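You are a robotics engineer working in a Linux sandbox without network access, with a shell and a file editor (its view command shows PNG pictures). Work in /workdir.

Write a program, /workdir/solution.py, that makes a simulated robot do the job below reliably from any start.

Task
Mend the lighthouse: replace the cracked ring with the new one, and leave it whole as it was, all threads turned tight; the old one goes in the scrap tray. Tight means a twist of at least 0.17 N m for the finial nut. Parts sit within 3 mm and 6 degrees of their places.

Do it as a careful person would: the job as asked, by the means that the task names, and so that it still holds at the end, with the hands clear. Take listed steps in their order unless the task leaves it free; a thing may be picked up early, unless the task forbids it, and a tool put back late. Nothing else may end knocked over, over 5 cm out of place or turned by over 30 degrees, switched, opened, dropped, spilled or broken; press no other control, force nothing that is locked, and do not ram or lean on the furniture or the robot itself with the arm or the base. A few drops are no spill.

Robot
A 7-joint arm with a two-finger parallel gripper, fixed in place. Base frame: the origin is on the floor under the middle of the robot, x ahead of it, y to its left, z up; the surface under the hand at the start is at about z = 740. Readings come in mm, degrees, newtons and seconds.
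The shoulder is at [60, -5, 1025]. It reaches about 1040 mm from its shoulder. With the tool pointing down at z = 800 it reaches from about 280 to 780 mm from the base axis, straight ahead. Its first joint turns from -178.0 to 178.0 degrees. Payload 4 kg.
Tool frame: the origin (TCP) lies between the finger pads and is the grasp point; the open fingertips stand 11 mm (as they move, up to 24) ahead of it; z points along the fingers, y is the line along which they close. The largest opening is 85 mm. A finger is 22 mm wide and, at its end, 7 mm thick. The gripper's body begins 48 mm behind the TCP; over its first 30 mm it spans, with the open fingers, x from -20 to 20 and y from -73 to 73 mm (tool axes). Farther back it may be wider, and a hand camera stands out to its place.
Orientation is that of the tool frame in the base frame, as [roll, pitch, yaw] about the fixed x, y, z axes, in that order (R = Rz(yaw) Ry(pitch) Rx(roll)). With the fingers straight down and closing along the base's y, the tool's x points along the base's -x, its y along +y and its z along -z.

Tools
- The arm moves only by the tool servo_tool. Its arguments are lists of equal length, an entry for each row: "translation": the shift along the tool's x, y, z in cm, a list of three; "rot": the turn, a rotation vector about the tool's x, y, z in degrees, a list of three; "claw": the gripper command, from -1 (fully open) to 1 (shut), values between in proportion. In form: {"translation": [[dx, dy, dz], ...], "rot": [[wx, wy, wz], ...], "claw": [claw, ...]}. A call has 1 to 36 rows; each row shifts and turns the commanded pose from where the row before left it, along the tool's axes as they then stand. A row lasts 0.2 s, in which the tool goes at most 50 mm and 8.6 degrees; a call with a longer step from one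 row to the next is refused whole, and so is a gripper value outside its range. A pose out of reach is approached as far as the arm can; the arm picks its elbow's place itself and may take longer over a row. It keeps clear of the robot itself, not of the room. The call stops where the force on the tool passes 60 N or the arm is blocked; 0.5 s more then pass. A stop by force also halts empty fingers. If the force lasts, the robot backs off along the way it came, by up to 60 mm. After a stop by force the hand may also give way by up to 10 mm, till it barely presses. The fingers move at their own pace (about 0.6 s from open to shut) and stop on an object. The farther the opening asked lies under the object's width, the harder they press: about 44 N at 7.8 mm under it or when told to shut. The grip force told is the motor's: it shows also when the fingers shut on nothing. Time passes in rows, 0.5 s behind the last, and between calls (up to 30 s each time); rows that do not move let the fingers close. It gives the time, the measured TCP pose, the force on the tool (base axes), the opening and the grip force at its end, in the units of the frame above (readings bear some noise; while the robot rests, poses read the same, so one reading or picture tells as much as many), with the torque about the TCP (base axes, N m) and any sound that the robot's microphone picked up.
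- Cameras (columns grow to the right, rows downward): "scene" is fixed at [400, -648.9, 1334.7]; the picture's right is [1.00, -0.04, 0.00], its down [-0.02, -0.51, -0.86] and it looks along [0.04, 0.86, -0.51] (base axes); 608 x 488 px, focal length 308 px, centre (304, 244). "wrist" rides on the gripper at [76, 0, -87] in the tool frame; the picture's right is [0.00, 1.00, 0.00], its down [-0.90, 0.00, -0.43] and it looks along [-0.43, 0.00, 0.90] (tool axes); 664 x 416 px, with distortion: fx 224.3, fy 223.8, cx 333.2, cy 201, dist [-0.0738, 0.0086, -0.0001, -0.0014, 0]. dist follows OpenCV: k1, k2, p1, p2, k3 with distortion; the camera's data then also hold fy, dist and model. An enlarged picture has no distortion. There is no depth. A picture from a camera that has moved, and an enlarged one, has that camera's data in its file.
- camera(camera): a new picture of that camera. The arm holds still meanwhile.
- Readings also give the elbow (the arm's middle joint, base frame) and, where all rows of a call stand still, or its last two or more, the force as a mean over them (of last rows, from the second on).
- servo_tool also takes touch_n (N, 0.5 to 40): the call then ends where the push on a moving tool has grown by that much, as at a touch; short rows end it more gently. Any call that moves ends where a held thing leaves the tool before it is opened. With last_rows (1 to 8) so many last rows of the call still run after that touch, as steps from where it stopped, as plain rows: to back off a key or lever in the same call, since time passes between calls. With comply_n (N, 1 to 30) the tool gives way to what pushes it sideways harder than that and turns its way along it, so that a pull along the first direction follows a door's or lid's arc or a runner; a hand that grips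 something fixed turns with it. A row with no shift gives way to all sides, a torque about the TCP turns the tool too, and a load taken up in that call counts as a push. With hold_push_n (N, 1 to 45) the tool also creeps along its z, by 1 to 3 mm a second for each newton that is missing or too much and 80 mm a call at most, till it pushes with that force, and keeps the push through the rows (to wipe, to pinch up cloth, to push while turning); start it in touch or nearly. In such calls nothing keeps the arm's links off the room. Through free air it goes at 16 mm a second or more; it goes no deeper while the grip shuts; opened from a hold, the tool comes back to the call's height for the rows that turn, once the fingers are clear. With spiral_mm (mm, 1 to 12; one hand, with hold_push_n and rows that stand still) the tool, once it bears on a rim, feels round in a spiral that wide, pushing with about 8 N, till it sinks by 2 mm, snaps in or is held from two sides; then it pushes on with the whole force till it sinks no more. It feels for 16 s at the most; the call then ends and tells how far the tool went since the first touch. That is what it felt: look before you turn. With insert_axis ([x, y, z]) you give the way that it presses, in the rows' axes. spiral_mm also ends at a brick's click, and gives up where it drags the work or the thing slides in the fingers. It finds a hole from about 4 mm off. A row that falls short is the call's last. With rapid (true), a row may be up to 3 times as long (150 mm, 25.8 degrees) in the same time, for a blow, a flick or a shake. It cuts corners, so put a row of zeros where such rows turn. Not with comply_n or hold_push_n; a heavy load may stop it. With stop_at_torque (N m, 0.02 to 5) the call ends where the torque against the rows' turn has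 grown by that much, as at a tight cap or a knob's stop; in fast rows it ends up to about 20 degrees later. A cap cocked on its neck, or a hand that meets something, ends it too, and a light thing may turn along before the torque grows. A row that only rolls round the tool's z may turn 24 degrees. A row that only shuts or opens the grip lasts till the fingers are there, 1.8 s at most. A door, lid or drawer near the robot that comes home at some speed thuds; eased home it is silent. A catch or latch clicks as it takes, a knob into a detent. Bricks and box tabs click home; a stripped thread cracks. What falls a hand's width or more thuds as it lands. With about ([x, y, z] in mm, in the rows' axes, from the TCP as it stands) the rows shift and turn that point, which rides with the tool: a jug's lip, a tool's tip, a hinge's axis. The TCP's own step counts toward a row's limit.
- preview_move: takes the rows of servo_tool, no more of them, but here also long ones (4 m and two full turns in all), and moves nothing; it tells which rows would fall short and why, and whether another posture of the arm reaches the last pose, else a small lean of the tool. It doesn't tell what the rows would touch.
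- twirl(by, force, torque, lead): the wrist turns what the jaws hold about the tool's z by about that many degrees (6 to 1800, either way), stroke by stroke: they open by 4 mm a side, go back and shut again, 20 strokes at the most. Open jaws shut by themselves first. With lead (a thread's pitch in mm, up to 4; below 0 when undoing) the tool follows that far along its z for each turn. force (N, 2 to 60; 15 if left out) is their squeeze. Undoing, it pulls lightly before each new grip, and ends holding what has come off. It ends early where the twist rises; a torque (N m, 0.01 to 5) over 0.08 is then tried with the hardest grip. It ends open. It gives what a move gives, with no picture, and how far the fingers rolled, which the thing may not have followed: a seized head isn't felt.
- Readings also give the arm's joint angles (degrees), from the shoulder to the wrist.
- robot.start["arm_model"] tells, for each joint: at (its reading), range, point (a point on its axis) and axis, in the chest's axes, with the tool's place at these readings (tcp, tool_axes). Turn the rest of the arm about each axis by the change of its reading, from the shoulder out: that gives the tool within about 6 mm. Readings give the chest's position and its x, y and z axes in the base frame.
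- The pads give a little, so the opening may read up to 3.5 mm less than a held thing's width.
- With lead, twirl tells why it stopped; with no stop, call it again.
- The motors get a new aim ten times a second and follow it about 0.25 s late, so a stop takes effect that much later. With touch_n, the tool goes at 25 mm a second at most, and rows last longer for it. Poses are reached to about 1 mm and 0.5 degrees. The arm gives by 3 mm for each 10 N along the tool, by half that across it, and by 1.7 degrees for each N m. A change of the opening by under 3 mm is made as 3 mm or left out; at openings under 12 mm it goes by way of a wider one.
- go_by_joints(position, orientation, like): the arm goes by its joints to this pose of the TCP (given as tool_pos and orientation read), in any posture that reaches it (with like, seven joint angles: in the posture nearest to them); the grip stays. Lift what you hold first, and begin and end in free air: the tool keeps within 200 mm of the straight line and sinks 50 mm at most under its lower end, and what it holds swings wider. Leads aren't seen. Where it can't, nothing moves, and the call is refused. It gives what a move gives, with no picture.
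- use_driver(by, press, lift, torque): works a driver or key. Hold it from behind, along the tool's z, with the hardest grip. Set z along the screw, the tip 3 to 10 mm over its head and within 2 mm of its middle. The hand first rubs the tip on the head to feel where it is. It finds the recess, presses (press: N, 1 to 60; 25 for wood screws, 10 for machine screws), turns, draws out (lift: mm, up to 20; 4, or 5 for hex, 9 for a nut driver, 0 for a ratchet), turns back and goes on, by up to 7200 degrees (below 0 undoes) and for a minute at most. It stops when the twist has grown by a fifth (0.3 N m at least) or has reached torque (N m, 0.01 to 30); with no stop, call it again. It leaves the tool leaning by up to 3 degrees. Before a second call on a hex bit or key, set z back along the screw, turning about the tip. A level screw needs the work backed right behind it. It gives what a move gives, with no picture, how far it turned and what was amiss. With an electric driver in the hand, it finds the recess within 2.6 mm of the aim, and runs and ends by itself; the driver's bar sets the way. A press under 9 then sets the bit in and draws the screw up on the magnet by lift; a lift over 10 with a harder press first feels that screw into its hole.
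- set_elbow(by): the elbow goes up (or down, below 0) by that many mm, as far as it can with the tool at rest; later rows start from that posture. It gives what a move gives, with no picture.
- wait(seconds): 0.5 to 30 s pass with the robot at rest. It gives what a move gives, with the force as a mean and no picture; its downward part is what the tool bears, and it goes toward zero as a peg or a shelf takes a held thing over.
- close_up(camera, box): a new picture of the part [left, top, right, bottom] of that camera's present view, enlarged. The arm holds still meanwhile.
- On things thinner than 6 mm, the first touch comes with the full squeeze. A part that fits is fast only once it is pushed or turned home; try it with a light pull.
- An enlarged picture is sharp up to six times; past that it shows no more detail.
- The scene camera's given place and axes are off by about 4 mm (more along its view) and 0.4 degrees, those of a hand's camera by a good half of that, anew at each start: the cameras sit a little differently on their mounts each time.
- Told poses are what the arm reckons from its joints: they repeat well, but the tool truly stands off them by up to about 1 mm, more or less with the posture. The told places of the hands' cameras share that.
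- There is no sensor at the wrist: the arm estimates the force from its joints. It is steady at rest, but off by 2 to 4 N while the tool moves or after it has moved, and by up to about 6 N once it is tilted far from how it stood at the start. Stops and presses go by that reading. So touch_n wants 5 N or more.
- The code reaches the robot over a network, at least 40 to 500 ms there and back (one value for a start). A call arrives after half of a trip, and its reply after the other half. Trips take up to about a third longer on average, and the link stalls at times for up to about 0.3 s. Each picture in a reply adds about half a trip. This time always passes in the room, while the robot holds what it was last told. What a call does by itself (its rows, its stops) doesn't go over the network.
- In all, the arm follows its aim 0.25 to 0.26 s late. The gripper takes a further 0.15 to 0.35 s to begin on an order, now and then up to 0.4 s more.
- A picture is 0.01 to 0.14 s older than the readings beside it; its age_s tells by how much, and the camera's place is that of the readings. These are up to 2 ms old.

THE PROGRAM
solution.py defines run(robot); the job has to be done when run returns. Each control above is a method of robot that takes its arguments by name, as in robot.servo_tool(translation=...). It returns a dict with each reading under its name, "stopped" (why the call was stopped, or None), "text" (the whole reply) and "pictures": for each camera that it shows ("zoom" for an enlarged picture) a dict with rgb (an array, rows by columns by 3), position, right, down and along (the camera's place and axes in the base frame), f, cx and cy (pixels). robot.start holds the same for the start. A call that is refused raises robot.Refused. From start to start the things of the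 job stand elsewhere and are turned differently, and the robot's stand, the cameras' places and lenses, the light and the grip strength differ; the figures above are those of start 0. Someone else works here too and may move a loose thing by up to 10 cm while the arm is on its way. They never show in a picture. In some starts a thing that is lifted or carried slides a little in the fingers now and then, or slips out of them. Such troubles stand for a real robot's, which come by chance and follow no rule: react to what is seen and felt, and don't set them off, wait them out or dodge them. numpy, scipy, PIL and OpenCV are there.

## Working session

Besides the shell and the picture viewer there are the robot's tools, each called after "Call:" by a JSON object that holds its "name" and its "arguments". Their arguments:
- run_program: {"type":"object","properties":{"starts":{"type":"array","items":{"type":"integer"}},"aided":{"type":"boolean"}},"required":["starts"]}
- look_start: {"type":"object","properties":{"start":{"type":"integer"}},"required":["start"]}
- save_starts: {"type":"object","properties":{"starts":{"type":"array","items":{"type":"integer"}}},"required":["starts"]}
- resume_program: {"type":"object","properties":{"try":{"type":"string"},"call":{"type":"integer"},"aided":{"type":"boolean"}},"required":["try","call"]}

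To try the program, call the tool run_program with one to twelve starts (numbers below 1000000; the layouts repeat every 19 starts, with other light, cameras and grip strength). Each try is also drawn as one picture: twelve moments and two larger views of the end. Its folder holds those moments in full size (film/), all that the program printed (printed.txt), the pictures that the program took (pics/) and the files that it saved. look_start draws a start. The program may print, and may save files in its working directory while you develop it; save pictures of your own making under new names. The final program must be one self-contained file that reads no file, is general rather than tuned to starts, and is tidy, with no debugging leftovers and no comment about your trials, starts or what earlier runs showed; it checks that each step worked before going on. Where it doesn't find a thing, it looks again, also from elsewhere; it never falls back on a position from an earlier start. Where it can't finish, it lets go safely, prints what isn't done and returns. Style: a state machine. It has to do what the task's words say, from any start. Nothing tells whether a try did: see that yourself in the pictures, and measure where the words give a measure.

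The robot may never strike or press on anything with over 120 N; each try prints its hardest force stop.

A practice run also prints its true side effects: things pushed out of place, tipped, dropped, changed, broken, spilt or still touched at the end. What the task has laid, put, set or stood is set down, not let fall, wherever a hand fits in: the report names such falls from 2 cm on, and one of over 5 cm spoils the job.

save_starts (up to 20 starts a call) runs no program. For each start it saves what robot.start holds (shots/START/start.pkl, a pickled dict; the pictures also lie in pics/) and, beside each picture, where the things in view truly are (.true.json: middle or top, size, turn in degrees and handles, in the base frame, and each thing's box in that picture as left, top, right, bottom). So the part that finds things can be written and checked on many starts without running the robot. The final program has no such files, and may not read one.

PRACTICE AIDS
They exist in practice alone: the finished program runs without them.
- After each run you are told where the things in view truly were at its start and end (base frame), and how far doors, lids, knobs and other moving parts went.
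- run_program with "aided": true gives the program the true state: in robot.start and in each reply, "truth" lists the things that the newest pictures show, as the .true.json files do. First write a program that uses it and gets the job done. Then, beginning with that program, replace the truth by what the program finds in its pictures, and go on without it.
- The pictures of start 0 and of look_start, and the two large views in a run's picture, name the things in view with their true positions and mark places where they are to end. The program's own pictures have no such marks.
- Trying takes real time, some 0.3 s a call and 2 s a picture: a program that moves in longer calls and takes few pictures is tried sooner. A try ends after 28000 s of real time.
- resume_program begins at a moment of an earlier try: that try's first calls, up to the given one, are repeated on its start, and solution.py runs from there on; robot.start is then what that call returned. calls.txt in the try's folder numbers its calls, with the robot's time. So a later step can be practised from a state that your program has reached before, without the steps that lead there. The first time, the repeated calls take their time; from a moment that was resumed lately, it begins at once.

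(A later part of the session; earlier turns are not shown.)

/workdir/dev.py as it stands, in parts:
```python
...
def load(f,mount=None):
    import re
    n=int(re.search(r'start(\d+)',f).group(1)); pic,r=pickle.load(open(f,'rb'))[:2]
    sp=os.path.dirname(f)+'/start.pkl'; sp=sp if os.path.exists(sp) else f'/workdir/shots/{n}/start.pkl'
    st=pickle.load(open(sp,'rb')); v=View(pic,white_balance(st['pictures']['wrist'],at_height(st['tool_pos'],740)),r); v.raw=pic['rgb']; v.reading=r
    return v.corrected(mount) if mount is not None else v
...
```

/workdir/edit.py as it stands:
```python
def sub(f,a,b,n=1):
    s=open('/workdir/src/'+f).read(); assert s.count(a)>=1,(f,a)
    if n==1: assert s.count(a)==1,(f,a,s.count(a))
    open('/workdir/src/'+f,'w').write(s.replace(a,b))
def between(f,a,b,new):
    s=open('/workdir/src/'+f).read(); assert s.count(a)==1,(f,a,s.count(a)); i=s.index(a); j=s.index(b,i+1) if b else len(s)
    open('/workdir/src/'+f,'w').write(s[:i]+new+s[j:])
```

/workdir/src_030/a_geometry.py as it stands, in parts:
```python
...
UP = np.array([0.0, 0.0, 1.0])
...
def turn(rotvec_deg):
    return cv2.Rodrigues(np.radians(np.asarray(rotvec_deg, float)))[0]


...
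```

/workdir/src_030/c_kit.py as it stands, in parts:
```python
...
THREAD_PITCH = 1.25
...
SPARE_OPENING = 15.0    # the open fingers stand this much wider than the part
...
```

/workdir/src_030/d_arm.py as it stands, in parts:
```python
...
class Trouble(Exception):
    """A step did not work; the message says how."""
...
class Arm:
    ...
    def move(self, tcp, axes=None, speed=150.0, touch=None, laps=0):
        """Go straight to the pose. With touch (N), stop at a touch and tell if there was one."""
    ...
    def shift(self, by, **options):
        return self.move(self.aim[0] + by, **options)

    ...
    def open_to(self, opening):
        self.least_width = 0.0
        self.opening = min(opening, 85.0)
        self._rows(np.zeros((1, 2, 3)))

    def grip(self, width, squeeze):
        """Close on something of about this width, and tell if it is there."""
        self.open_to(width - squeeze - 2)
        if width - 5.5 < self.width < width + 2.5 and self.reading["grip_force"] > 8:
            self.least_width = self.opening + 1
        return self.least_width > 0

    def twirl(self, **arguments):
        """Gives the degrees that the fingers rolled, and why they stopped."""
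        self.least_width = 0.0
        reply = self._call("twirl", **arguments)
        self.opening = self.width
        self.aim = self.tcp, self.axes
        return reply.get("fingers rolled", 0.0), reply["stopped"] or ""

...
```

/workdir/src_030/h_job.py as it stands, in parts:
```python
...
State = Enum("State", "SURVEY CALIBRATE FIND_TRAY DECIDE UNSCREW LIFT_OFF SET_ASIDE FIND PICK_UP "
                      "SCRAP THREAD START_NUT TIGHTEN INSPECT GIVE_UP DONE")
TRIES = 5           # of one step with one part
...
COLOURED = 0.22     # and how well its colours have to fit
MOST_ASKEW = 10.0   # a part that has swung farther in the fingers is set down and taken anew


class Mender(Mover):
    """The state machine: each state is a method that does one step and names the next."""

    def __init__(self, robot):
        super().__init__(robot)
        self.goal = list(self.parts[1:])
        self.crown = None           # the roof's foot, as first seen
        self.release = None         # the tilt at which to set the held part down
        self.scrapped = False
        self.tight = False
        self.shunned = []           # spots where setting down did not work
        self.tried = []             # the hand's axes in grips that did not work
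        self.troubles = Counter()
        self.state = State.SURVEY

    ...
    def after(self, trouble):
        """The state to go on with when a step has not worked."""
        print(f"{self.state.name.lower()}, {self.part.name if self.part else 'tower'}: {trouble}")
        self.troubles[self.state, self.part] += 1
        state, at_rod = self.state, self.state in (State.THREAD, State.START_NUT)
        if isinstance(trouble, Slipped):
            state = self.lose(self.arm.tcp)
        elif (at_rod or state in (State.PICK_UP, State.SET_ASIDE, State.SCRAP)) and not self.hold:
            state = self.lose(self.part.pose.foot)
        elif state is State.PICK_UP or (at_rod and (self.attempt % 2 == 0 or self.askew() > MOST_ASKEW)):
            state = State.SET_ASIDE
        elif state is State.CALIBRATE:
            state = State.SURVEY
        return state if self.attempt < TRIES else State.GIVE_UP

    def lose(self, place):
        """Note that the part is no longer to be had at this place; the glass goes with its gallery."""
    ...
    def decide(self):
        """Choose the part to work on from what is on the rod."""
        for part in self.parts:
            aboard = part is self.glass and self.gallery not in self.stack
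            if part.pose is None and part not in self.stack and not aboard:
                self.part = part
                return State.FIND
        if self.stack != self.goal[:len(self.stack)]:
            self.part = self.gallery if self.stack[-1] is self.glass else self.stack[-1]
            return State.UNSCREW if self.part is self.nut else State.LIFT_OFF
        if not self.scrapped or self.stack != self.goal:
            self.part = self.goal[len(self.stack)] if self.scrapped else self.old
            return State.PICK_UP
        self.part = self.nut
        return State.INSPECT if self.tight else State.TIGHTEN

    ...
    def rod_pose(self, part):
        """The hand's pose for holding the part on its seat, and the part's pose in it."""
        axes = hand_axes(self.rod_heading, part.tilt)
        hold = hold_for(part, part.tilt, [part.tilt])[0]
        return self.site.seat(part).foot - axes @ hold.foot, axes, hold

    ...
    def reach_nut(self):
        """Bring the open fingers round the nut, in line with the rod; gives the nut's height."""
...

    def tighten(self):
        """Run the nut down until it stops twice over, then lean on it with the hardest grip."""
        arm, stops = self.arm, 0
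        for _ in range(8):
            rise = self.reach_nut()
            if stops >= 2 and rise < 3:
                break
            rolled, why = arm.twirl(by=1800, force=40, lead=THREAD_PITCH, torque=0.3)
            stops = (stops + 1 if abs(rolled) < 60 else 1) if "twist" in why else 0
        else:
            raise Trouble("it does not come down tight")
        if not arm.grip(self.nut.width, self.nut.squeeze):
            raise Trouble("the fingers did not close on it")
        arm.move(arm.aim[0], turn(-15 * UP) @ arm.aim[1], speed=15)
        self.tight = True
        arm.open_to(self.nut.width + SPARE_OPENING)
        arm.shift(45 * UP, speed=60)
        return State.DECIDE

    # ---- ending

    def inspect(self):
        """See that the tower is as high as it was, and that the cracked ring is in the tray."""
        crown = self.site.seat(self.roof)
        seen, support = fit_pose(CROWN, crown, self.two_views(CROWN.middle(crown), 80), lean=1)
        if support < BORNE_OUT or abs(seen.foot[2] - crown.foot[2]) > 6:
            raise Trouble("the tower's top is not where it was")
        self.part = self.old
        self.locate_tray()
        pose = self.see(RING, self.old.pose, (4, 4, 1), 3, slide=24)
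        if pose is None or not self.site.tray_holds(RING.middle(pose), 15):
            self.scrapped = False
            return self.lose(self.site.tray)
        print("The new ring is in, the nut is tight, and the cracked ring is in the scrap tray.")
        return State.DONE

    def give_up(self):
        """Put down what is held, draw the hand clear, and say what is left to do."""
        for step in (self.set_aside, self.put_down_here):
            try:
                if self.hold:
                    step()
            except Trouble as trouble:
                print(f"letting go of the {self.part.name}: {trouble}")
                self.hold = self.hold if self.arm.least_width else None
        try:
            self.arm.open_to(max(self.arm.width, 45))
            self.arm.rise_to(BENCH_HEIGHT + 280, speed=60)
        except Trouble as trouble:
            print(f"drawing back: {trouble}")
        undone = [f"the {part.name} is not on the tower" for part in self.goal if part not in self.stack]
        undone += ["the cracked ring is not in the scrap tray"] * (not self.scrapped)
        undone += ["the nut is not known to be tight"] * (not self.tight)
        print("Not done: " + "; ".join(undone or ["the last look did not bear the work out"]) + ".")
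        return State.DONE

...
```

```bash
cd /workdir && cat src/c_kit.py src/z_dev.py; cat build.sh; ls runs | tail -30
```

```text
# ------------------------------------------------------------------------------- the kit

BORE = 3.3              # radius of the hole through the parts
ROD_TOP = 199.0         # over the bench, as are the seats
THREAD_PITCH = 1.25
THREAD_LEAD_IN = 3.0    # how far the nut drops over the rod before it has to be turned
TRAY_SIZE = (110.0, 100.0)
TRAY_FLOOR, TRAY_RIM = 4.0, 22.0
ROD_TILT = 39.0         # leaning so, the hand clears the rod and the camera looks down the hole
ROD_YAW = 65.0          # turned so from straight outward, the leaning hand keeps its wrist bent
TILT_RANGE = (-35.0, 55.0)  # within which the hand and its camera clear the bench
SPARE_OPENING = 15.0    # the open fingers stand this much wider than the part
PROBES = [np.zeros(3), *(1.1 * level(np.arange(0, 720, 120) + np.repeat([0, 60], 3))),
          *(2.2 * level(np.arange(0, 360, 40)))]    # level shifts at which a hole is tried on the rod


def ring_shape(foot, top, material):
    return Shape([(foot, 0), (top, 26)], [(foot, 0), (top, 26), (BORE, 0), (BORE, 26)],
                 [(9, 26, material), (17, 26, material), (9, 0, material), (17, 0, material),
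                  ((foot + top) / 2, 13, material)], BORE)


ROD_TIP = Shape([(3, 0), (3, 8), (2, 9)], [(3, 8), (2, 9)], [(1, 9, "brass")])
RING = ring_shape(25, 22.6, "white")
BAND = ring_shape(23, 20.6, "red")
GALLERY = Shape([(21, 0), (29, 2), (29, 10), (28.4, 18), (9.4, 18.1), (9.4, 29), (8, 31)],
                [(29, 2), (BORE, 0), (28.4, 18), (26.8, 18.3), (8, 31), (BORE, 31)],
                [(23, 10, "dark"), (27.6, 18.2, "dark"), (29, 6, "dark"), (18, 0, "dark"),
                 (6, 31, "brass"), (9.4, 25, "brass")], BORE,
                [(21, 0), (29, 2), (29, 10), (14, 10.1), (14, 15), (9.3, 17), (9.3, 29), (8, 31)])
GLASS = Shape([(19, 0), (19, 26)], [(r, h) for r in (19, 15.4) for h in (0, 3, 23, 26)],
              [(17.2, 26, "brass"), (17.2, 0, "brass"), (19, 24.5, "brass"), (19, 1.5, "brass")], 15.4,
              [(19, 0), (19, 3), (0, 3.1), (0, 22.9), (19, 23), (19, 26)])
ROOF = Shape([(22, 0), (22, 8), (6, 20)], [(22, 0), (BORE, 0), (21.85, 8), (BORE, 20)],
             [(18, 11, "green"), (12, 15.5, "green"), (22, 4, "green"), (14, 0, "green")], BORE)
NUT = Shape([(7, 0), (7, 3.5), (12.5, 5.5), (12.5, 14.3), (4, 17.5), (2, 24)],
            [(7, 0), (12.5, 5.5), (12.5, 14.3), (4, 17.5), (2, 24)],
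            [(9, 15.6, "brass"), (12.5, 10, "brass"), (10, 4.6, "brass")])
CROWN = Shape(ROOF.profile[:2] + [(r, h + 20) for r, h in NUT.profile],
              [(22, 0), (22, 8)] + [(r, h + 20) for r, h in NUT.rims[1:]],
              [(19, 10.3, "green"), (22, 4, "green"), (9, 35.6, "brass")])
STRIPES = [(28, 46, "white"), (26, 69, "red"), (24, 95, "white"), (22, 117, "red"),
           (29, 146, "dark"), (20, 179, "green")]


@dataclass(eq=False)
class Part:
    name: str
    shape: Shape
    seat: float                 # height of its foot in the finished tower
    wall: tuple                 # the heights between which the fingers may take it
    gap: float = 2.5            # how far the fingers stay over what it stands on
    tilt: float = ROD_TILT      # of the hand that takes it to and from the rod
    squeeze: float = 8.0        # the opening asked lies this far under its width
    rights_itself: float = 20.0  # let go at up to this lean, it settles on its foot
    pose: Pose = None           # where it lies, if that is known
    lost_at: np.ndarray = None  # where to begin looking for it, if not
    heading: float = None       # of the hand that let go of it; taken so again, it keeps its turn

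    @property
    def width(self):
        return 2 * self.shape.radius


def kit():
    return (Part("cracked ring", RING, 82, (0, 26), gap=4),
            Part("new ring", RING, 82, (0, 26), gap=4),
            Part("narrow band", BAND, 108, (0, 26), gap=4),
            Part("lamp gallery", GALLERY, 134, (0, 18)),
            Part("lantern glass", GLASS, 144, (0, 26), gap=11, squeeze=4),
            Part("lantern roof", ROOF, 170, (0, 8), gap=2, rights_itself=55),
            Part("finial nut", NUT, 190, (5.5, 14.3), tilt=0, rights_itself=10))




# ===== development wrapper (not part of the final program) =====
import sys, pickle, time, traceback, os
np.set_printoptions(suppress=True, precision=2, linewidth=200)
_T = {}; _N = [0, 0]; _M = [None]; _Q = [None]
class _Spy:
    def __init__(s, robot, start):
        s._r = robot; s.start = start; s.Refused = robot.Refused
    def __getattr__(s, k):
        f = getattr(s._r, k)
        def g(**a):
            r = f(**a); _N[0] += 1
            for t in r.get('truth', []): _T[t['name']] = dict(t, call=_N[0])
            if r.get('pictures') and _M[0]:
                pic = list(r['pictures'].values())[0]; arm = _M[0].arm
                pickle.dump((pic, {k: v for k, v in arm.reading.items() if k != 'pictures'}, arm.mount, dict(_T)), open('v%03d.pkl' % _N[0], 'wb'))
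            x = [l for l in r['text'].split('\n') if l.startswith(('heard', 'stopped', 'fingers rolled')) or 'short' in l or 'reach' in l]
            if x: print('      [%d] %s t=%s tcp %s w %s F %s: %s' % (_N[0], k, r.get('time_s'), r.get('tool_pos'), r.get('width'), r.get('ft_force'), ' / '.join(l[:70] for l in x)))
            if k in ('go_by_joints', 'set_elbow'): print('      [%d] %s' % (_N[0], k), r['tool_pos'], _Q[0], '->', r['joint angles'], r['elbow'])
            if 'joint angles' in r: _Q[0] = r['joint angles']
            return r
        return g
_NAME = {'new ring': 'ring'}
def _err(shape, pose, name):
    t = _T.get(_NAME.get(name, name))
    if not t or 'centre' not in t: return ''
    return 'err %s lean %.1f/%s%s' % ((shape.middle(pose) - t['centre']).round(1), pose.lean, t.get('tilt'), '' if t['call'] == _N[0] else ' (old)')
_fit = fit_pose; _quiet = [0]; _L = []
def fit_pose(shape, pose, views, *a, **k):
    p, s = _fit(shape, pose, views, *a, **k); _L.append((p, s, views[0]))
    if not _quiet[0]:
        m = _M[0]; name = next((q.name for q in ([m.part] if m.part else []) + list(m.parts) if q.shape.profile is shape.profile), 'rod' if shape is ROD_TIP else 'crown')
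        print('   [%d] fit %s sup %.2f col %.2f foot %s moved %s %s' % (_N[0], name, s, shape.colour_match(p, views[0]), p.foot, p.foot - pose.foot, _err(shape, p, name)))
    return p, s
_any = any_pose
def any_pose(shape, place, views):
    _quiet[0] = 1; t = time.time(); p, s = _any(shape, place, views); _quiet[0] = 0
    print('   [%d] any_pose sup %.2f col %s foot %s axis %s %s %.1fs' % (_N[0], s, [round(shape.colour_match(p, v), 2) for v in views], p.foot, p.axis, _err(shape, p, _M[0].part.name), time.time() - t))
    return p, s
_see = Mender.see
def see(m, shape, pose, *a, **k):
    _quiet[0] = 1; _L.clear(); r = _see(m, shape, pose, *a, **k); _quiet[0] = 0
    p, s, v = max(_L, key=lambda e: e[1]); name = next((q.name for q in ([m.part] if m.part else []) + list(m.parts) if q.shape.profile is shape.profile), 'crown')
    print('   [%d] see %s %s sup %.2f col %.2f foot %s moved %s %s' % (_N[0], name, 'ok' if r else 'NO', s, shape.colour_match(p, v), p.foot, p.foot - pose.foot, _err(shape, p, name)))
    return r
Mender.see = see
_see_hold = Mender.see_hold
def see_hold(m):
    pose = m.held_pose(); _quiet[0] = 1; _L.clear(); r = _see_hold(m); _quiet[0] = 0
    p, s, v = max(_L, key=lambda e: e[1])
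    print('   [%d] hold %s %s sup %.2f fits %d foot %s moved %s %s' % (_N[0], m.part.name, 'ok' if r else 'NO', s, len(_L), p.foot, p.foot - pose.foot, _err(m.part.shape, p, m.part.name)))
    return r
Mender.see_hold = see_hold
def _tap(name, show):
    f = globals()[name]
    def g(*a, **k):
        r = f(*a, **k); print('   [%d] %s' % (_N[0], name), show(r)); return r
    globals()[name] = g
_tap('part_guesses', lambda r: [(p[:2].round().tolist(), round(m, 2)) for p, m in sorted(r, key=lambda e: -e[1])[:4]])
_tap('tray_in', lambda r: (r, _T.get('scrap tray', {}).get('top')))
_tap('calibrate', lambda r: (r, _T.get('lantern roof', {}).get('centre')))
_cheap = Mover.cheapest
def _cheapest(options, what):
    r = _cheap(options, what)
    if what != 'look there': print('   plan %s cost %.0f' % (what, min(o[0] for o in options)), (r[0], 'heading %.0f tilt %.0f' % (heading_of(r[1]), np.degrees(np.arcsin(r[1][2, 0])))) if len(r) > 1 else r)
    return r
Mover.cheapest = staticmethod(_cheapest)
def _dump(m):
    def plain(o):
        if isinstance(o, Part): return ('part', m.parts.index(o))
        if isinstance(o, Pose): return ('pose', o.foot, o.axis)
        if isinstance(o, list): return [plain(x) for x in o]
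        return o
    lost = [p.lost_at for p in m.parts]
    d = {k: plain(v) for k, v in m.__dict__.items() if k not in ('arm', 'site', 'parts', 'troubles', 'state')}
    return dict(d=d, lost=lost, headings=[p.heading for p in m.parts], state=m.state.name, poses=[plain(p.pose) for p in m.parts], site=m.site and m.site.__dict__, arm={k: getattr(m.arm, k) for k in ('mount', 'opening', 'least_width', 'aim')})
def _restore(m, s):
    def full(o):
        if isinstance(o, tuple) and o and isinstance(o[0], str): return m.parts[o[1]] if o[0] == 'part' else Pose(o[1], o[2])
        if isinstance(o, list): return [full(x) for x in o]
        return o
    for k, v in s['d'].items(): setattr(m, k, full(v))
    for p, q in zip(m.parts, s['poses']): p.pose = full(q)
    for p, h in zip(m.parts, s.get('headings', [])): p.heading = h
    for p, h in zip(m.parts, s.get('lost', [])): p.lost_at = h
    if 'lost' not in s:
        if m.glass.pose: m.glass.lost_at, m.glass.pose = m.glass.pose.foot, None
        if s['state'] == 'FIND': m.part.lost_at, m.part.pose = m.part.pose.foot, None
    m.site = Site(s['site']['foot']); m.site.__dict__.update(s['site']); m.arm.__dict__.update(s['arm']); m.state = State[s['state']]
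def _wrap(name):
    f = getattr(Mender, name)
    def g(m):
        if m.state.name.lower() == name:
            if name != 'decide': print('== [%d] t=%s %s %s  stack %s' % (_N[0], m.arm.reading['time_s'], name, m.part and m.part.name, len(m.stack)))
            pickle.dump(_dump(m), open('s%03d_%s.pkl' % (_N[0], name), 'wb'))
            r = HOOK(m, name)
            if r: return r
        return f(m)
    setattr(Mender, name, g)
for _s in State:
    if _s is not State.DONE: _wrap(_s.name.lower())
RESUME = None
def HOOK(m, name): return None
def run(robot):
    out = sys.stdout; sys.stdout = open('log.txt', 'w', buffering=1)
    start = robot.start
    if start['time_s'] > 1:
        import glob
        d, n = min(RESUME, key=lambda e: np.linalg.norm(pickle.load(open(glob.glob('/workdir/runs/%s/s%03d_*.pkl' % e)[0], 'rb'))['arm']['aim'][0] - start['tool_pos'])); start = pickle.load(open('/workdir/runs/%s/start.pkl' % d, 'rb')); _N[0] = n
    pickle.dump(dict(start), open('start.pkl', 'wb'))
    for t in start.get('truth', []): _T[t['name']] = dict(t, call=0)
    m = _M[0] = Mender(_Spy(robot, start))
    if _N[0]:
        import glob
        _restore(m, pickle.load(open(sorted(glob.glob('/workdir/runs/%s/s%03d_*.pkl' % (d, n)), key=os.path.getmtime)[0], 'rb'))); m.arm.reading = robot.start
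    try: m.run()
    except Exception: traceback.print_exc(file=sys.stdout)
    print('END t=%s calls %d' % (m.arm.reading['time_s'], _N[0]))
    sys.stdout = out
    print(''.join(l[:150] for l in open('log.txt') if not l.startswith(('  ', '==')))[-900:])
#!/bin/bash
# build.sh final | dev [extra.py]
cd /workdir
if [ "$1" = final ]; then cat src/[a-y]_*.py > solution.py; else cat src/[a-z]_*.py $2 > solution.py; fi
python -c "import ast;ast.parse(open('solution.py').read())" && wc -l solution.py
026_start121
026_start122
026_start123
026_start124
026_start125
026_start126
026_start127
026_start128
026_start129
026_start130
026_start131
026_start132
027_start129
028_start125
029_start125
030_start209
030_start210
030_start211
030_start212
030_start213
030_start214
030_start215
030_start216
030_start217
030_start218
030_start219
030_start220
031_start220
032_start220
033_start220
```

```bash
cd /workdir && grep -n "== .*tighten" -A22 runs/026_start121/log.txt | head -60; grep -n twirl runs/030_start220/calls.txt | cut -c1-300; tail -20 runs/030_start220/calls.txt | cut -c1-200; cat runs/03[123]_start220/printed.txt | cut -c1-160
```

```text
118:== [363] t=773.0 tighten finial nut  stack 6
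119-   [366] see finial nut ok sup 1.00 col 0.88 foot [599.89 217.95 935.68] moved [0.44 0.36 5.68] err [-0.1  1.9 -0.3] lean 0.0/0
120-      [373] twirl t=846.4 tcp [600.0, 217.8, 959.5] w 37.7 F [0.7, -0.9, 0.4]: fingers rolled: 850.0
121-   [376] see finial nut ok sup 0.99 col 0.83 foot [599.56 217.41 933.43] moved [ 0.11 -0.18  3.43] err [-0.4  1.4 -0.6] lean 0.0/0
122-      [383] twirl t=916.1 tcp [600.0, 218.1, 958.0] w 37.7 F [0.3, 0.2, -1.5]: fingers rolled: 710.0
123-   [386] see finial nut ok sup 1.00 col 0.87 foot [599.68 217.56 931.7 ] moved [ 0.23 -0.03  1.7 ] err [-0.3  0.6 -0.3] lean 0.0/0
124-      [393] twirl t=985.7 tcp [600.0, 218.0, 955.9] w 37.7 F [0.4, -0.4, 0.5]: fingers rolled: 720.0
125-   [396] see finial nut ok sup 0.99 col 0.88 foot [599.66 217.5  929.34] moved [ 0.2  -0.09 -0.67] err [-0.3  0.5 -0.7] lean 0.0/0
126-      [401] twirl t=1019.7 tcp [599.8, 218.1, 956.7] w 37.7 F [1.1, 1.4, 0.4]: fingers rolled: 63.0 / stopped: the twist at the wrist rose to the torque asked for
127-   [404] see finial nut ok sup 0.99 col 0.73 foot [599.7  217.9  929.59] moved [ 0.24  0.31 -0.42] err [-0.3  0.9 -0.4] lean 0.0/0
128-      [411] twirl t=1040.6 tcp [599.3, 217.9, 956.3] w 37.7 F [1.5, 0.5, -2.3]: fingers rolled: 1.0 / stopped: the twist at the wrist rose to the torque asked for
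129-   [414] see finial nut ok sup 0.99 col 0.76 foot [599.52 218.08 929.65] moved [ 0.06  0.49 -0.35] err [-0.5  1.1 -0.4] lean 0.0/0
130-== [424] t=1056.0 inspect finial nut  stack 6
131-   [430] fit crown sup 0.94 col 0.97 foot [599.66 217.14 910.08] moved [ 0.2  -0.45  0.08] 
132-   [433] tray_in ((array([617.13, 414.38, 740.  ]), np.float64(70.0), 0.7385202646255493), None)
133-   [434] tray_in ((array([617.13, 414.38, 740.  ]), np.float64(70.0), 0.736248254776001), None)
134-   [435] see cracked ring ok sup 0.72 col 0.96 foot [617.25 415.34 744.32] moved [ 0.23 -0.63  0.32] err [-0.9  0.4  0.3] lean 0.9/0
135-The new ring is in, the nut is tight, and the cracked ring is in the scrap tray.
136-END t=1067.5 calls 435
57:57 141.9 s twirl
61:61 216.2 s twirl
65:65 290.9 s twirl
73:73 315.5 s twirl
328:328 719.0 s twirl
332:332 781.9 s twirl
341:341 848.6 s twirl
345:345 890.9 s twirl
351:351 907.6 s twirl
350 895.1 s servo_tool
351 907.6 s twirl
352 908.8 s servo_tool
353 909.6 s servo_tool
354 909.6 s close_up
355 911.0 s servo_tool
356 913.5 s servo_tool
357 914.7 s servo_tool
358 916.0 s servo_tool
359 918.3 s servo_tool
360 919.1 s servo_tool
361 919.1 s close_up
362 922.3 s servo_tool
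363 923.0 s servo_tool
364 923.1 s close_up
365 925.5 s servo_tool
366 926.2 s servo_tool
367 926.3 s camera
368 926.8 s close_up
369 926.9 s close_up
free roll Tz [0.14, 0.13, 0.12, 0.08] nut {'name': 'finial nut', 'centre': [550.0, 167.0, 942.0], 'size': [25.0, 25.0, 24.0], 'yaw': -24.0, 'tilt': 0, 'foot_top
grip 24.8 33.4
roll 1.5 twist 0.04 nut turn -24.0
roll 3.0 twist 0.07 nut turn -24.0
roll 4.5 twist 0.03 nut turn -24.0
roll 6.0 twist 0.06 nut turn -24.0
roll 7.5 twist 0.09 nut turn -24.0
roll 9.0 twist 0.09 nut turn -24.0
roll 10.5 twist 0.07 nut turn -24.0
roll 12.0 twist 0.06 nut turn -25.0
nut -24.0
opening 42 grip 0.1 nut -24.0 mean -0.041 [0.14, 0.1, 0.07, 0.08, 0.03, -0.06, -0.05, -0.04, 0.02, -0.02, -0.11, -0.11, -0.08, -0.1, -0.12, -0.11, 0.03, 0.01, 0
opening 15 grip 30.2 nut -28.0 mean 0.081 [0.25, 0.16, 0.05, -0.11, -0.04, -0.04, -0.04, 0.08, 0.1, 0.12, 0.09, 0.16, 0.11, 0.11, 0.15, 0.15, 0.22, 0.2, 0.16, 0
opening 42 grip 0.1 nut -28.0 mean -0.047 [-0.03, -0.03, -0.01, 0.0, 0.0, 0.05, 0.03, 0.03, 0.02, 0.03, -0.04, -0.05, -0.08, -0.17, -0.26, -0.12, -0.14, -0.01, 
opening 0 grip 33.4 nut -32.0 mean 0.225 [0.15, 0.22, 0.25, 0.26, 0.21, 0.19, 0.14, 0.26, 0.24, 0.31, 0.27, 0.22, 0.22, 0.23, 0.21, 0.22, 0.35, 0.29, 0.3, 0.29,
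twist 0.125 +- 0.025
twist 0.270 +- 0.017
w 15 grip 30 roll 5: Tz 0.04 0.33 0.22 open 0.09 held 0.24 give 0.7 nut -24.0
w 15 grip 30 roll 5: Tz 0.04 0.15 -0.01 open -0.05 held 0.20 give 0.7 nut -25.0
w 15 grip 30 roll 5: Tz -0.08 0.13 -0.02 open -0.05 held 0.18 give 0.1 nut -25.0
w 0 grip 34 roll 5: Tz -0.06 0.11 -0.03 open -0.05 held 0.16 give 0.1 nut -25.0
w 0 grip 34 roll 5: Tz -0.08 0.15 0.01 open -0.12 held 0.27 give 0.3 nut -25.0
w 0 grip 34 roll 5: Tz -0.06 0.10 0.04 open -0.04 held 0.14 give 0.2 nut -25.0
w 0 grip 34 roll -6: Tz 0.01 -0.30 -0.19 open -0.17 held -0.13 give -0.2 nut -25.0
w 0 grip 34 roll -6: Tz -0.23 -0.34 -0.13 open -0.08 held -0.26 give -0.8 nut -24.0
w 0 grip 34 roll -6: Tz -0.04 -0.24 -0.15 open -0.01 held -0.23 give -0.5 nut -19.0
w 0 grip 33 roll -6: Tz -0.07 -0.23 -0.06 open 0.00 held -0.23 give -0.2 nut -13.0
w 0 grip 33 roll -6: Tz 0.04 -0.11 0.05 open 0.05 held -0.16 give -0.7 nut -7.0
w 0 grip 34 roll -6: Tz 0.02 -0.04 0.08 open 0.12 held -0.16 give -0.1 nut -1.0
w 0 grip 34 roll -6: Tz 0.06 -0.03 0.06 open 0.05 held -0.08 give -0.1 nut 5.0
w 0 grip 34 roll -6: Tz -0.02 0.08 0.13 open 0.16 held -0.08 give -0.1 nut 11.0
w 0 grip 34 roll 6: Tz -0.18 0.00 -0.10 open -0.12 held 0.12 give 0.1 nut 5.0
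w 0 grip 34 roll 6: Tz -0.13 -0.12 -0.27 open -0.21 held 0.09 give 0.1 nut -1.0
w 0 grip 34 roll 6: Tz -0.18 -0.07 -0.14 open -0.19 held 0.12 give 0.2 nut -5.0
w 0 grip 33 roll 6: Tz -0.17 0.11 0.07 open -0.10 held 0.21 give 0.2 nut -9.0
w 0 grip 34 roll 6: Tz -0.16 0.23 0.09 open -0.03 held 0.26 give 0.3 nut -13.0
w 0 grip 34 roll 6: Tz -0.09 0.23 0.14 open -0.17 held 0.40 give 0.9 nut -17.0
w 0 grip 34 roll 6: Tz -0.23 0.10 -0.05 open -0.18 held 0.28 give 0.8 nut -21.0
w 0 grip 34 roll 6: Tz -0.23 0.00 -0.18 open -0.22 held 0.22 give 0.7 nut -22.0
w 0 grip 34 roll 6: Tz -0.13 -0.01 -0.06 open -0.17 held 0.16 give 0.4 nut -22.0
w 0 grip 34 roll 6: Tz -0.19 0.02 -0.02 open -0.11 held 0.13 give 0.1 nut -22.0
w 0 grip 34 roll 6: Tz -0.06 0.35 0.15 open 0.04 held 0.31 give 0.3 nut -23.0
w 0 grip 34 roll 6: Tz 0.08 0.28 0.17 open 0.07 held 0.21 give 0.2 nut -23.0
w 0 grip 34 roll 24: Tz -0.02 0.09 -0.10 open -0.17 held 0.26 give 0.7 nut -24.0
w 0 grip 34 roll 24: Tz -0.12 0.16 0.08 open -0.06 held 0.22 give 0.2 nut -25.0
w 0 grip 34 roll 24: Tz -0.03 0.25 0.11 open 0.04 held 0.21 give 0.2 nut -26.0
```

```bash
cd /workdir && cat > /tmp/j7.py <<'E'
import pickle,glob,re,numpy as np
for d in sorted(glob.glob('runs/026_start*')):
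    log=open(d+'/log.txt').read()
    t=log[log.rfind('tighten finial'):]
    ns=[int(n) for n in re.findall(r'\[(\d+)\] see finial nut',t)]
    out=[]
    for n in ns:
        p=pickle.load(open('%s/v%03d.pkl'%(d,n),'rb'))
        out.append(round(p[1]['joint angles'][6]))
    s=pickle.load(open(d+'/start.pkl','rb'))
    print(d,out,s['arm_model']['range'][6],re.findall(r'rolled: ([-\d.]+)',t))
E
python /tmp/j7.py; grep -n "way, merit\|axes, hold = self.rod_pose(self.nut)" src/*.py
```

```text
runs/026_start121 [-39, -168, -160, -161, -15, -17] [-175.0, 175.0] ['850.0', '710.0', '720.0', '63.0', '1.0']
runs/026_start122 [-41, -162, -163, -163, -2, -6] [-175.0, 175.0] ['850.0', '720.0', '720.0', '62.0', '1.0']
runs/026_start123 [-38, -172, -175, -175, -16, -26] [-175.0, 175.0] ['860.0', '720.0', '720.0', '53.0', '2.0']
runs/026_start124 [-40, -166, -167, -167, -43, -48] [-175.0, 175.0] ['850.0', '720.0', '720.0', '21.0', '1.0']
runs/026_start125 [-38, -172, -175, -174, -51, -54] [-175.0, 175.0] ['860.0', '720.0', '720.0', '29.0', '2.0']
runs/026_start126 [-45, -174, -176, -175, -11, 0] [-175.0, 175.0] ['860.0', '720.0', '720.0', '41.0', '42.0']
runs/026_start127 [-44, -163, -164, -155, -11, -14] [-175.0, 175.0] ['840.0', '720.0', '710.0', '73.0', '1.0']
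runs/026_start128 [-36, -174, -176, -175, 4, -5] [-175.0, 175.0] ['860.0', '720.0', '720.0', '27.0', '2.0']
runs/026_start129 [-39, -172, -175, -174, -44, -49] [-175.0, 175.0] ['860.0', '720.0', '720.0', '21.0', '2.0']
runs/026_start130 [-43, -176, -176, -174, -40, -47] [-175.0, 175.0] ['860.0', '720.0', '720.0', '11.0', '2.0']
runs/026_start131 [-41, -165, -166, -166, -48, -51] [-175.0, 175.0] ['850.0', '720.0', '720.0', '28.0', '1.0']
runs/026_start132 [-42, -168, -169, -169, -10, -15] [-175.0, 175.0] ['850.0', '720.0', '720.0', '55.0', '1.0']
src/h_job.py:128:            middle, way, merit = tray_in(self.look_around(), place, 330)
src/h_job.py:288:        tcp, axes, hold = self.rod_pose(self.nut)
```

```bash
cd /workdir && cat > /tmp/ed.py <<'E'
from edit import *
between('h_job.py','    def tighten(self):','    # ---- ending','''    def tighten(self):
        """Run the nut down until it stops twice over."""
        stops = 0
        for _ in range(8):
            rise = self.reach_nut()
            if stops >= 2 and rise < 3:
                return State.PROVE_NUT
            rolled, why = self.arm.twirl(by=1800, force=40, lead=THREAD_PITCH, torque=0.3)
            stops = (stops + 1 if abs(rolled) < 60 else 1) if "twist" in why else 0
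        raise Trouble("it does not come down tight")

    def prove_nut(self):
        """Lean on the nut until it bears the twist asked for, as a mean over the last few strokes."""
        twists = []
        for _ in range(3 * STROKES):
            twists.append(self.lean_on_nut())
            self.twist = np.mean(twists[-STROKES:])
            if len(twists) >= STROKES and self.twist > TIGHT + TWIST_MARGIN:
                break
        self.arm.shift(45 * UP, speed=60)
        if self.twist < TIGHT:
            raise Trouble(f"it bore a twist of only {self.twist:.2f} N m")
        return State.DECIDE

    def lean_on_nut(self):
        """One stroke with the hardest grip; gives the twist that the wrist loses as the fingers open."""
        arm, (tcp, axes) = self.arm, self.arm.aim
        if not arm.grip(self.nut.width, squeeze=self.nut.width - 2):
            raise Trouble("the fingers did not close on it")
        arm.move(tcp, turn(-24 * UP) @ axes, speed=30)
        loaded = arm.twist
        arm.open_to(self.nut.width + SPARE_OPENING)
        twist = loaded - arm.twist
        arm.move(tcp, axes)
        return twist

''')
sub('h_job.py','"SCRAP THREAD START_NUT TIGHTEN INSPECT GIVE_UP DONE")','"SCRAP THREAD START_NUT TIGHTEN PROVE_NUT INSPECT GIVE_UP DONE")')
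sub('h_job.py','''MOST_ASKEW = 10.0   # a part that has swung farther in the fingers is set down and taken anew
''','''MOST_ASKEW = 10.0   # a part that has swung farther in the fingers is set down and taken anew
TIGHT = 0.17        # N m, the twist that the nut has to bear
TWIST_MARGIN = 0.03  # N m, aimed at beyond that, as the wrist's reading of it is noisy
STROKES = 5         # over which that reading is averaged
''')
sub('h_job.py','''        self.tight = False
''','''        self.twist = 0.0            # that the nut has borne
''')
sub('h_job.py','return State.INSPECT if self.tight else State.TIGHTEN','return State.INSPECT if self.twist >= TIGHT else State.TIGHTEN')
sub('h_job.py','(not self.tight)','bool(self.twist < TIGHT)')
sub('h_job.py','''        elif state is State.CALIBRATE:
            state = State.SURVEY
''','''        elif state is State.CALIBRATE:
            state = State.SURVEY
        elif state is State.PROVE_NUT:
            state = State.TIGHTEN
''')
sub('h_job.py','middle, way, merit = tray_in','middle, _, merit = tray_in')
sub('h_job.py','''        tcp, axes, hold = self.rod_pose(self.nut)''','''        tcp, axes, _ = self.rod_pose(self.nut)''')
sub('h_job.py','''        print("The new ring is in, the nut is tight, and the cracked ring is in the scrap tray.")''','''        print(f"The new ring is in, the nut bore {self.twist:.2f} N m, and the cracked ring is in the tray.")''')
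sub('d_arm.py','''    @property
    def twisted(self):''','''    @property
    def twist(self):
        """The torque on the hand about the upright; its zero drifts, so only its changes count."""
        return float(self.reading["ft_torque"][2])

    @property
    def twisted(self):''')
E
cat edit.py; PYTHONPATH=. python /tmp/ed.py && grep -n "tight\b" src/*.py; grep -n "twisted" src/*.py
```

```text
def sub(f,a,b,n=1):
    s=open('/workdir/src/'+f).read(); assert s.count(a)>=1,(f,a)
    if n==1: assert s.count(a)==1,(f,a,s.count(a))
    open('/workdir/src/'+f,'w').write(s.replace(a,b))
def between(f,a,b,new):
    s=open('/workdir/src/'+f).read(); assert s.count(a)==1,(f,a,s.count(a)); i=s.index(a); j=s.index(b,i+1) if b else len(s)
    open('/workdir/src/'+f,'w').write(s[:i]+new+s[j:])
src/h_job.py:498:        raise Trouble("it does not come down tight")
src/h_job.py:558:        undone += ["the nut is not known to be tight"] * bool(self.twist < TIGHT)
src/d_arm.py:95:    def twisted(self):
src/g_hand.py:83:            if arm.twisted or min(wrist) < 5 or max(wrist) > arm.chain.limits[5, 1]:
```

```bash
cd /workdir && cat > /tmp/ed.py <<'E'
from edit import *
sub('d_arm.py','''    def twist(self):
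        """The torque on the hand about the upright; its zero drifts, so only its changes count."""''','''    def torque(self):
        """On the hand, about the upright; its zero drifts, so only its changes count."""''')
sub('h_job.py','loaded = arm.twist','loaded = arm.torque')
sub('h_job.py','twist = loaded - arm.twist','twist = loaded - arm.torque')
between('h_job.py','        twists = []\n','    def lean_on_nut','''        twists = [self.lean_on_nut() for _ in range(STROKES)]
        while np.mean(twists[-STROKES:]) < TIGHT + MARGIN and len(twists) < 3 * STROKES:
            twists.append(self.lean_on_nut())
        self.twist = float(np.mean(twists[-STROKES:]))
        self.arm.shift(45 * UP, speed=60)
        if self.twist < TIGHT:
            raise Trouble(f"it bore a twist of only {self.twist:.2f} N m")
        return State.DECIDE

''')
sub('h_job.py','TWIST_MARGIN = 0.03  # N m,','MARGIN = 0.03       # N m,')
sub('h_job.py','bool(self.twist < TIGHT)','(self.twist < TIGHT)')
E
PYTHONPATH=. python /tmp/ed.py && ./build.sh final && awk 'length>110' solution.py; diff solution.py final_030.py; cp solution.py final_034.py
```

```text
1807 solution.py
652,656d651
<     def torque(self):
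<         """On the hand, about the upright; its zero drifts, so only its changes count."""
<         return float(self.reading["ft_torque"][2])
< 
<     @property
1245c1240
<                       "SCRAP THREAD START_NUT TIGHTEN PROVE_NUT INSPECT GIVE_UP DONE")
---
>                       "SCRAP THREAD START_NUT TIGHTEN INSPECT GIVE_UP DONE")
1250,1252d1244
< TIGHT = 0.17        # N m, the twist that the nut has to bear
< MARGIN = 0.03       # N m, aimed at beyond that, as the wrist's reading of it is noisy
< STROKES = 5         # over which that reading is averaged
1264c1256
<         self.twist = 0.0            # that the nut has borne
---
>         self.tight = False
1298,1299d1289
<         elif state is State.PROVE_NUT:
<             state = State.TIGHTEN
1374c1364
<             middle, _, merit = tray_in(self.look_around(), place, 330)
---
>             middle, way, merit = tray_in(self.look_around(), place, 330)
1396c1386
<         return State.INSPECT if self.twist >= TIGHT else State.TIGHTEN
---
>         return State.INSPECT if self.tight else State.TIGHTEN
1534c1524
<         tcp, axes, _ = self.rod_pose(self.nut)
---
>         tcp, axes, hold = self.rod_pose(self.nut)
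1731,1732c1721,1722
<         """Run the nut down until it stops twice over."""
<         stops = 0
---
>         """Run the nut down until it stops twice over, then lean on it with the hardest grip."""
>         arm, stops = self.arm, 0
1736,1737c1726,1727
<                 return State.PROVE_NUT
<             rolled, why = self.arm.twirl(by=1800, force=40, lead=THREAD_PITCH, torque=0.3)
---
>                 break
>             rolled, why = arm.twirl(by=1800, force=40, lead=THREAD_PITCH, torque=0.3)
1739,1755c1729,1731
<         raise Trouble("it does not come down tight")
< 
<     def prove_nut(self):
<         """Lean on the nut until it bears the twist asked for, as a mean over the last few strokes."""
<         twists = [self.lean_on_nut() for _ in range(STROKES)]
<         while np.mean(twists[-STROKES:]) < TIGHT + MARGIN and len(twists) < 3 * STROKES:
<             twists.append(self.lean_on_nut())
<         self.twist = float(np.mean(twists[-STROKES:]))
<         self.arm.shift(45 * UP, speed=60)
<         if self.twist < TIGHT:
<             raise Trouble(f"it bore a twist of only {self.twist:.2f} N m")
<         return State.DECIDE
< 
<     def lean_on_nut(self):
<         """One stroke with the hardest grip; gives the twist that the wrist loses as the fingers open."""
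<         arm, (tcp, axes) = self.arm, self.arm.aim
<         if not arm.grip(self.nut.width, squeeze=self.nut.width - 2):
---
>         else:
>             raise Trouble("it does not come down tight")
>         if not arm.grip(self.nut.width, self.nut.squeeze):
1757,1758c1733,1734
<         arm.move(tcp, turn(-24 * UP) @ axes, speed=30)
<         loaded = arm.torque
---
>         arm.move(arm.aim[0], turn(-15 * UP) @ arm.aim[1], speed=15)
>         self.tight = True
1760,1762c1736,1737
<         twist = loaded - arm.torque
<         arm.move(tcp, axes)
<         return twist
---
>         arm.shift(45 * UP, speed=60)
>         return State.DECIDE
1778c1753
<         print(f"The new ring is in, the nut bore {self.twist:.2f} N m, and the cracked ring is in the tray.")
---
>         print("The new ring is in, the nut is tight, and the cracked ring is in the scrap tray.")
1797c1772
<         undone += ["the nut is not known to be tight"] * (self.twist < TIGHT)
---
>         undone += ["the nut is not known to be tight"] * (not self.tight)
```

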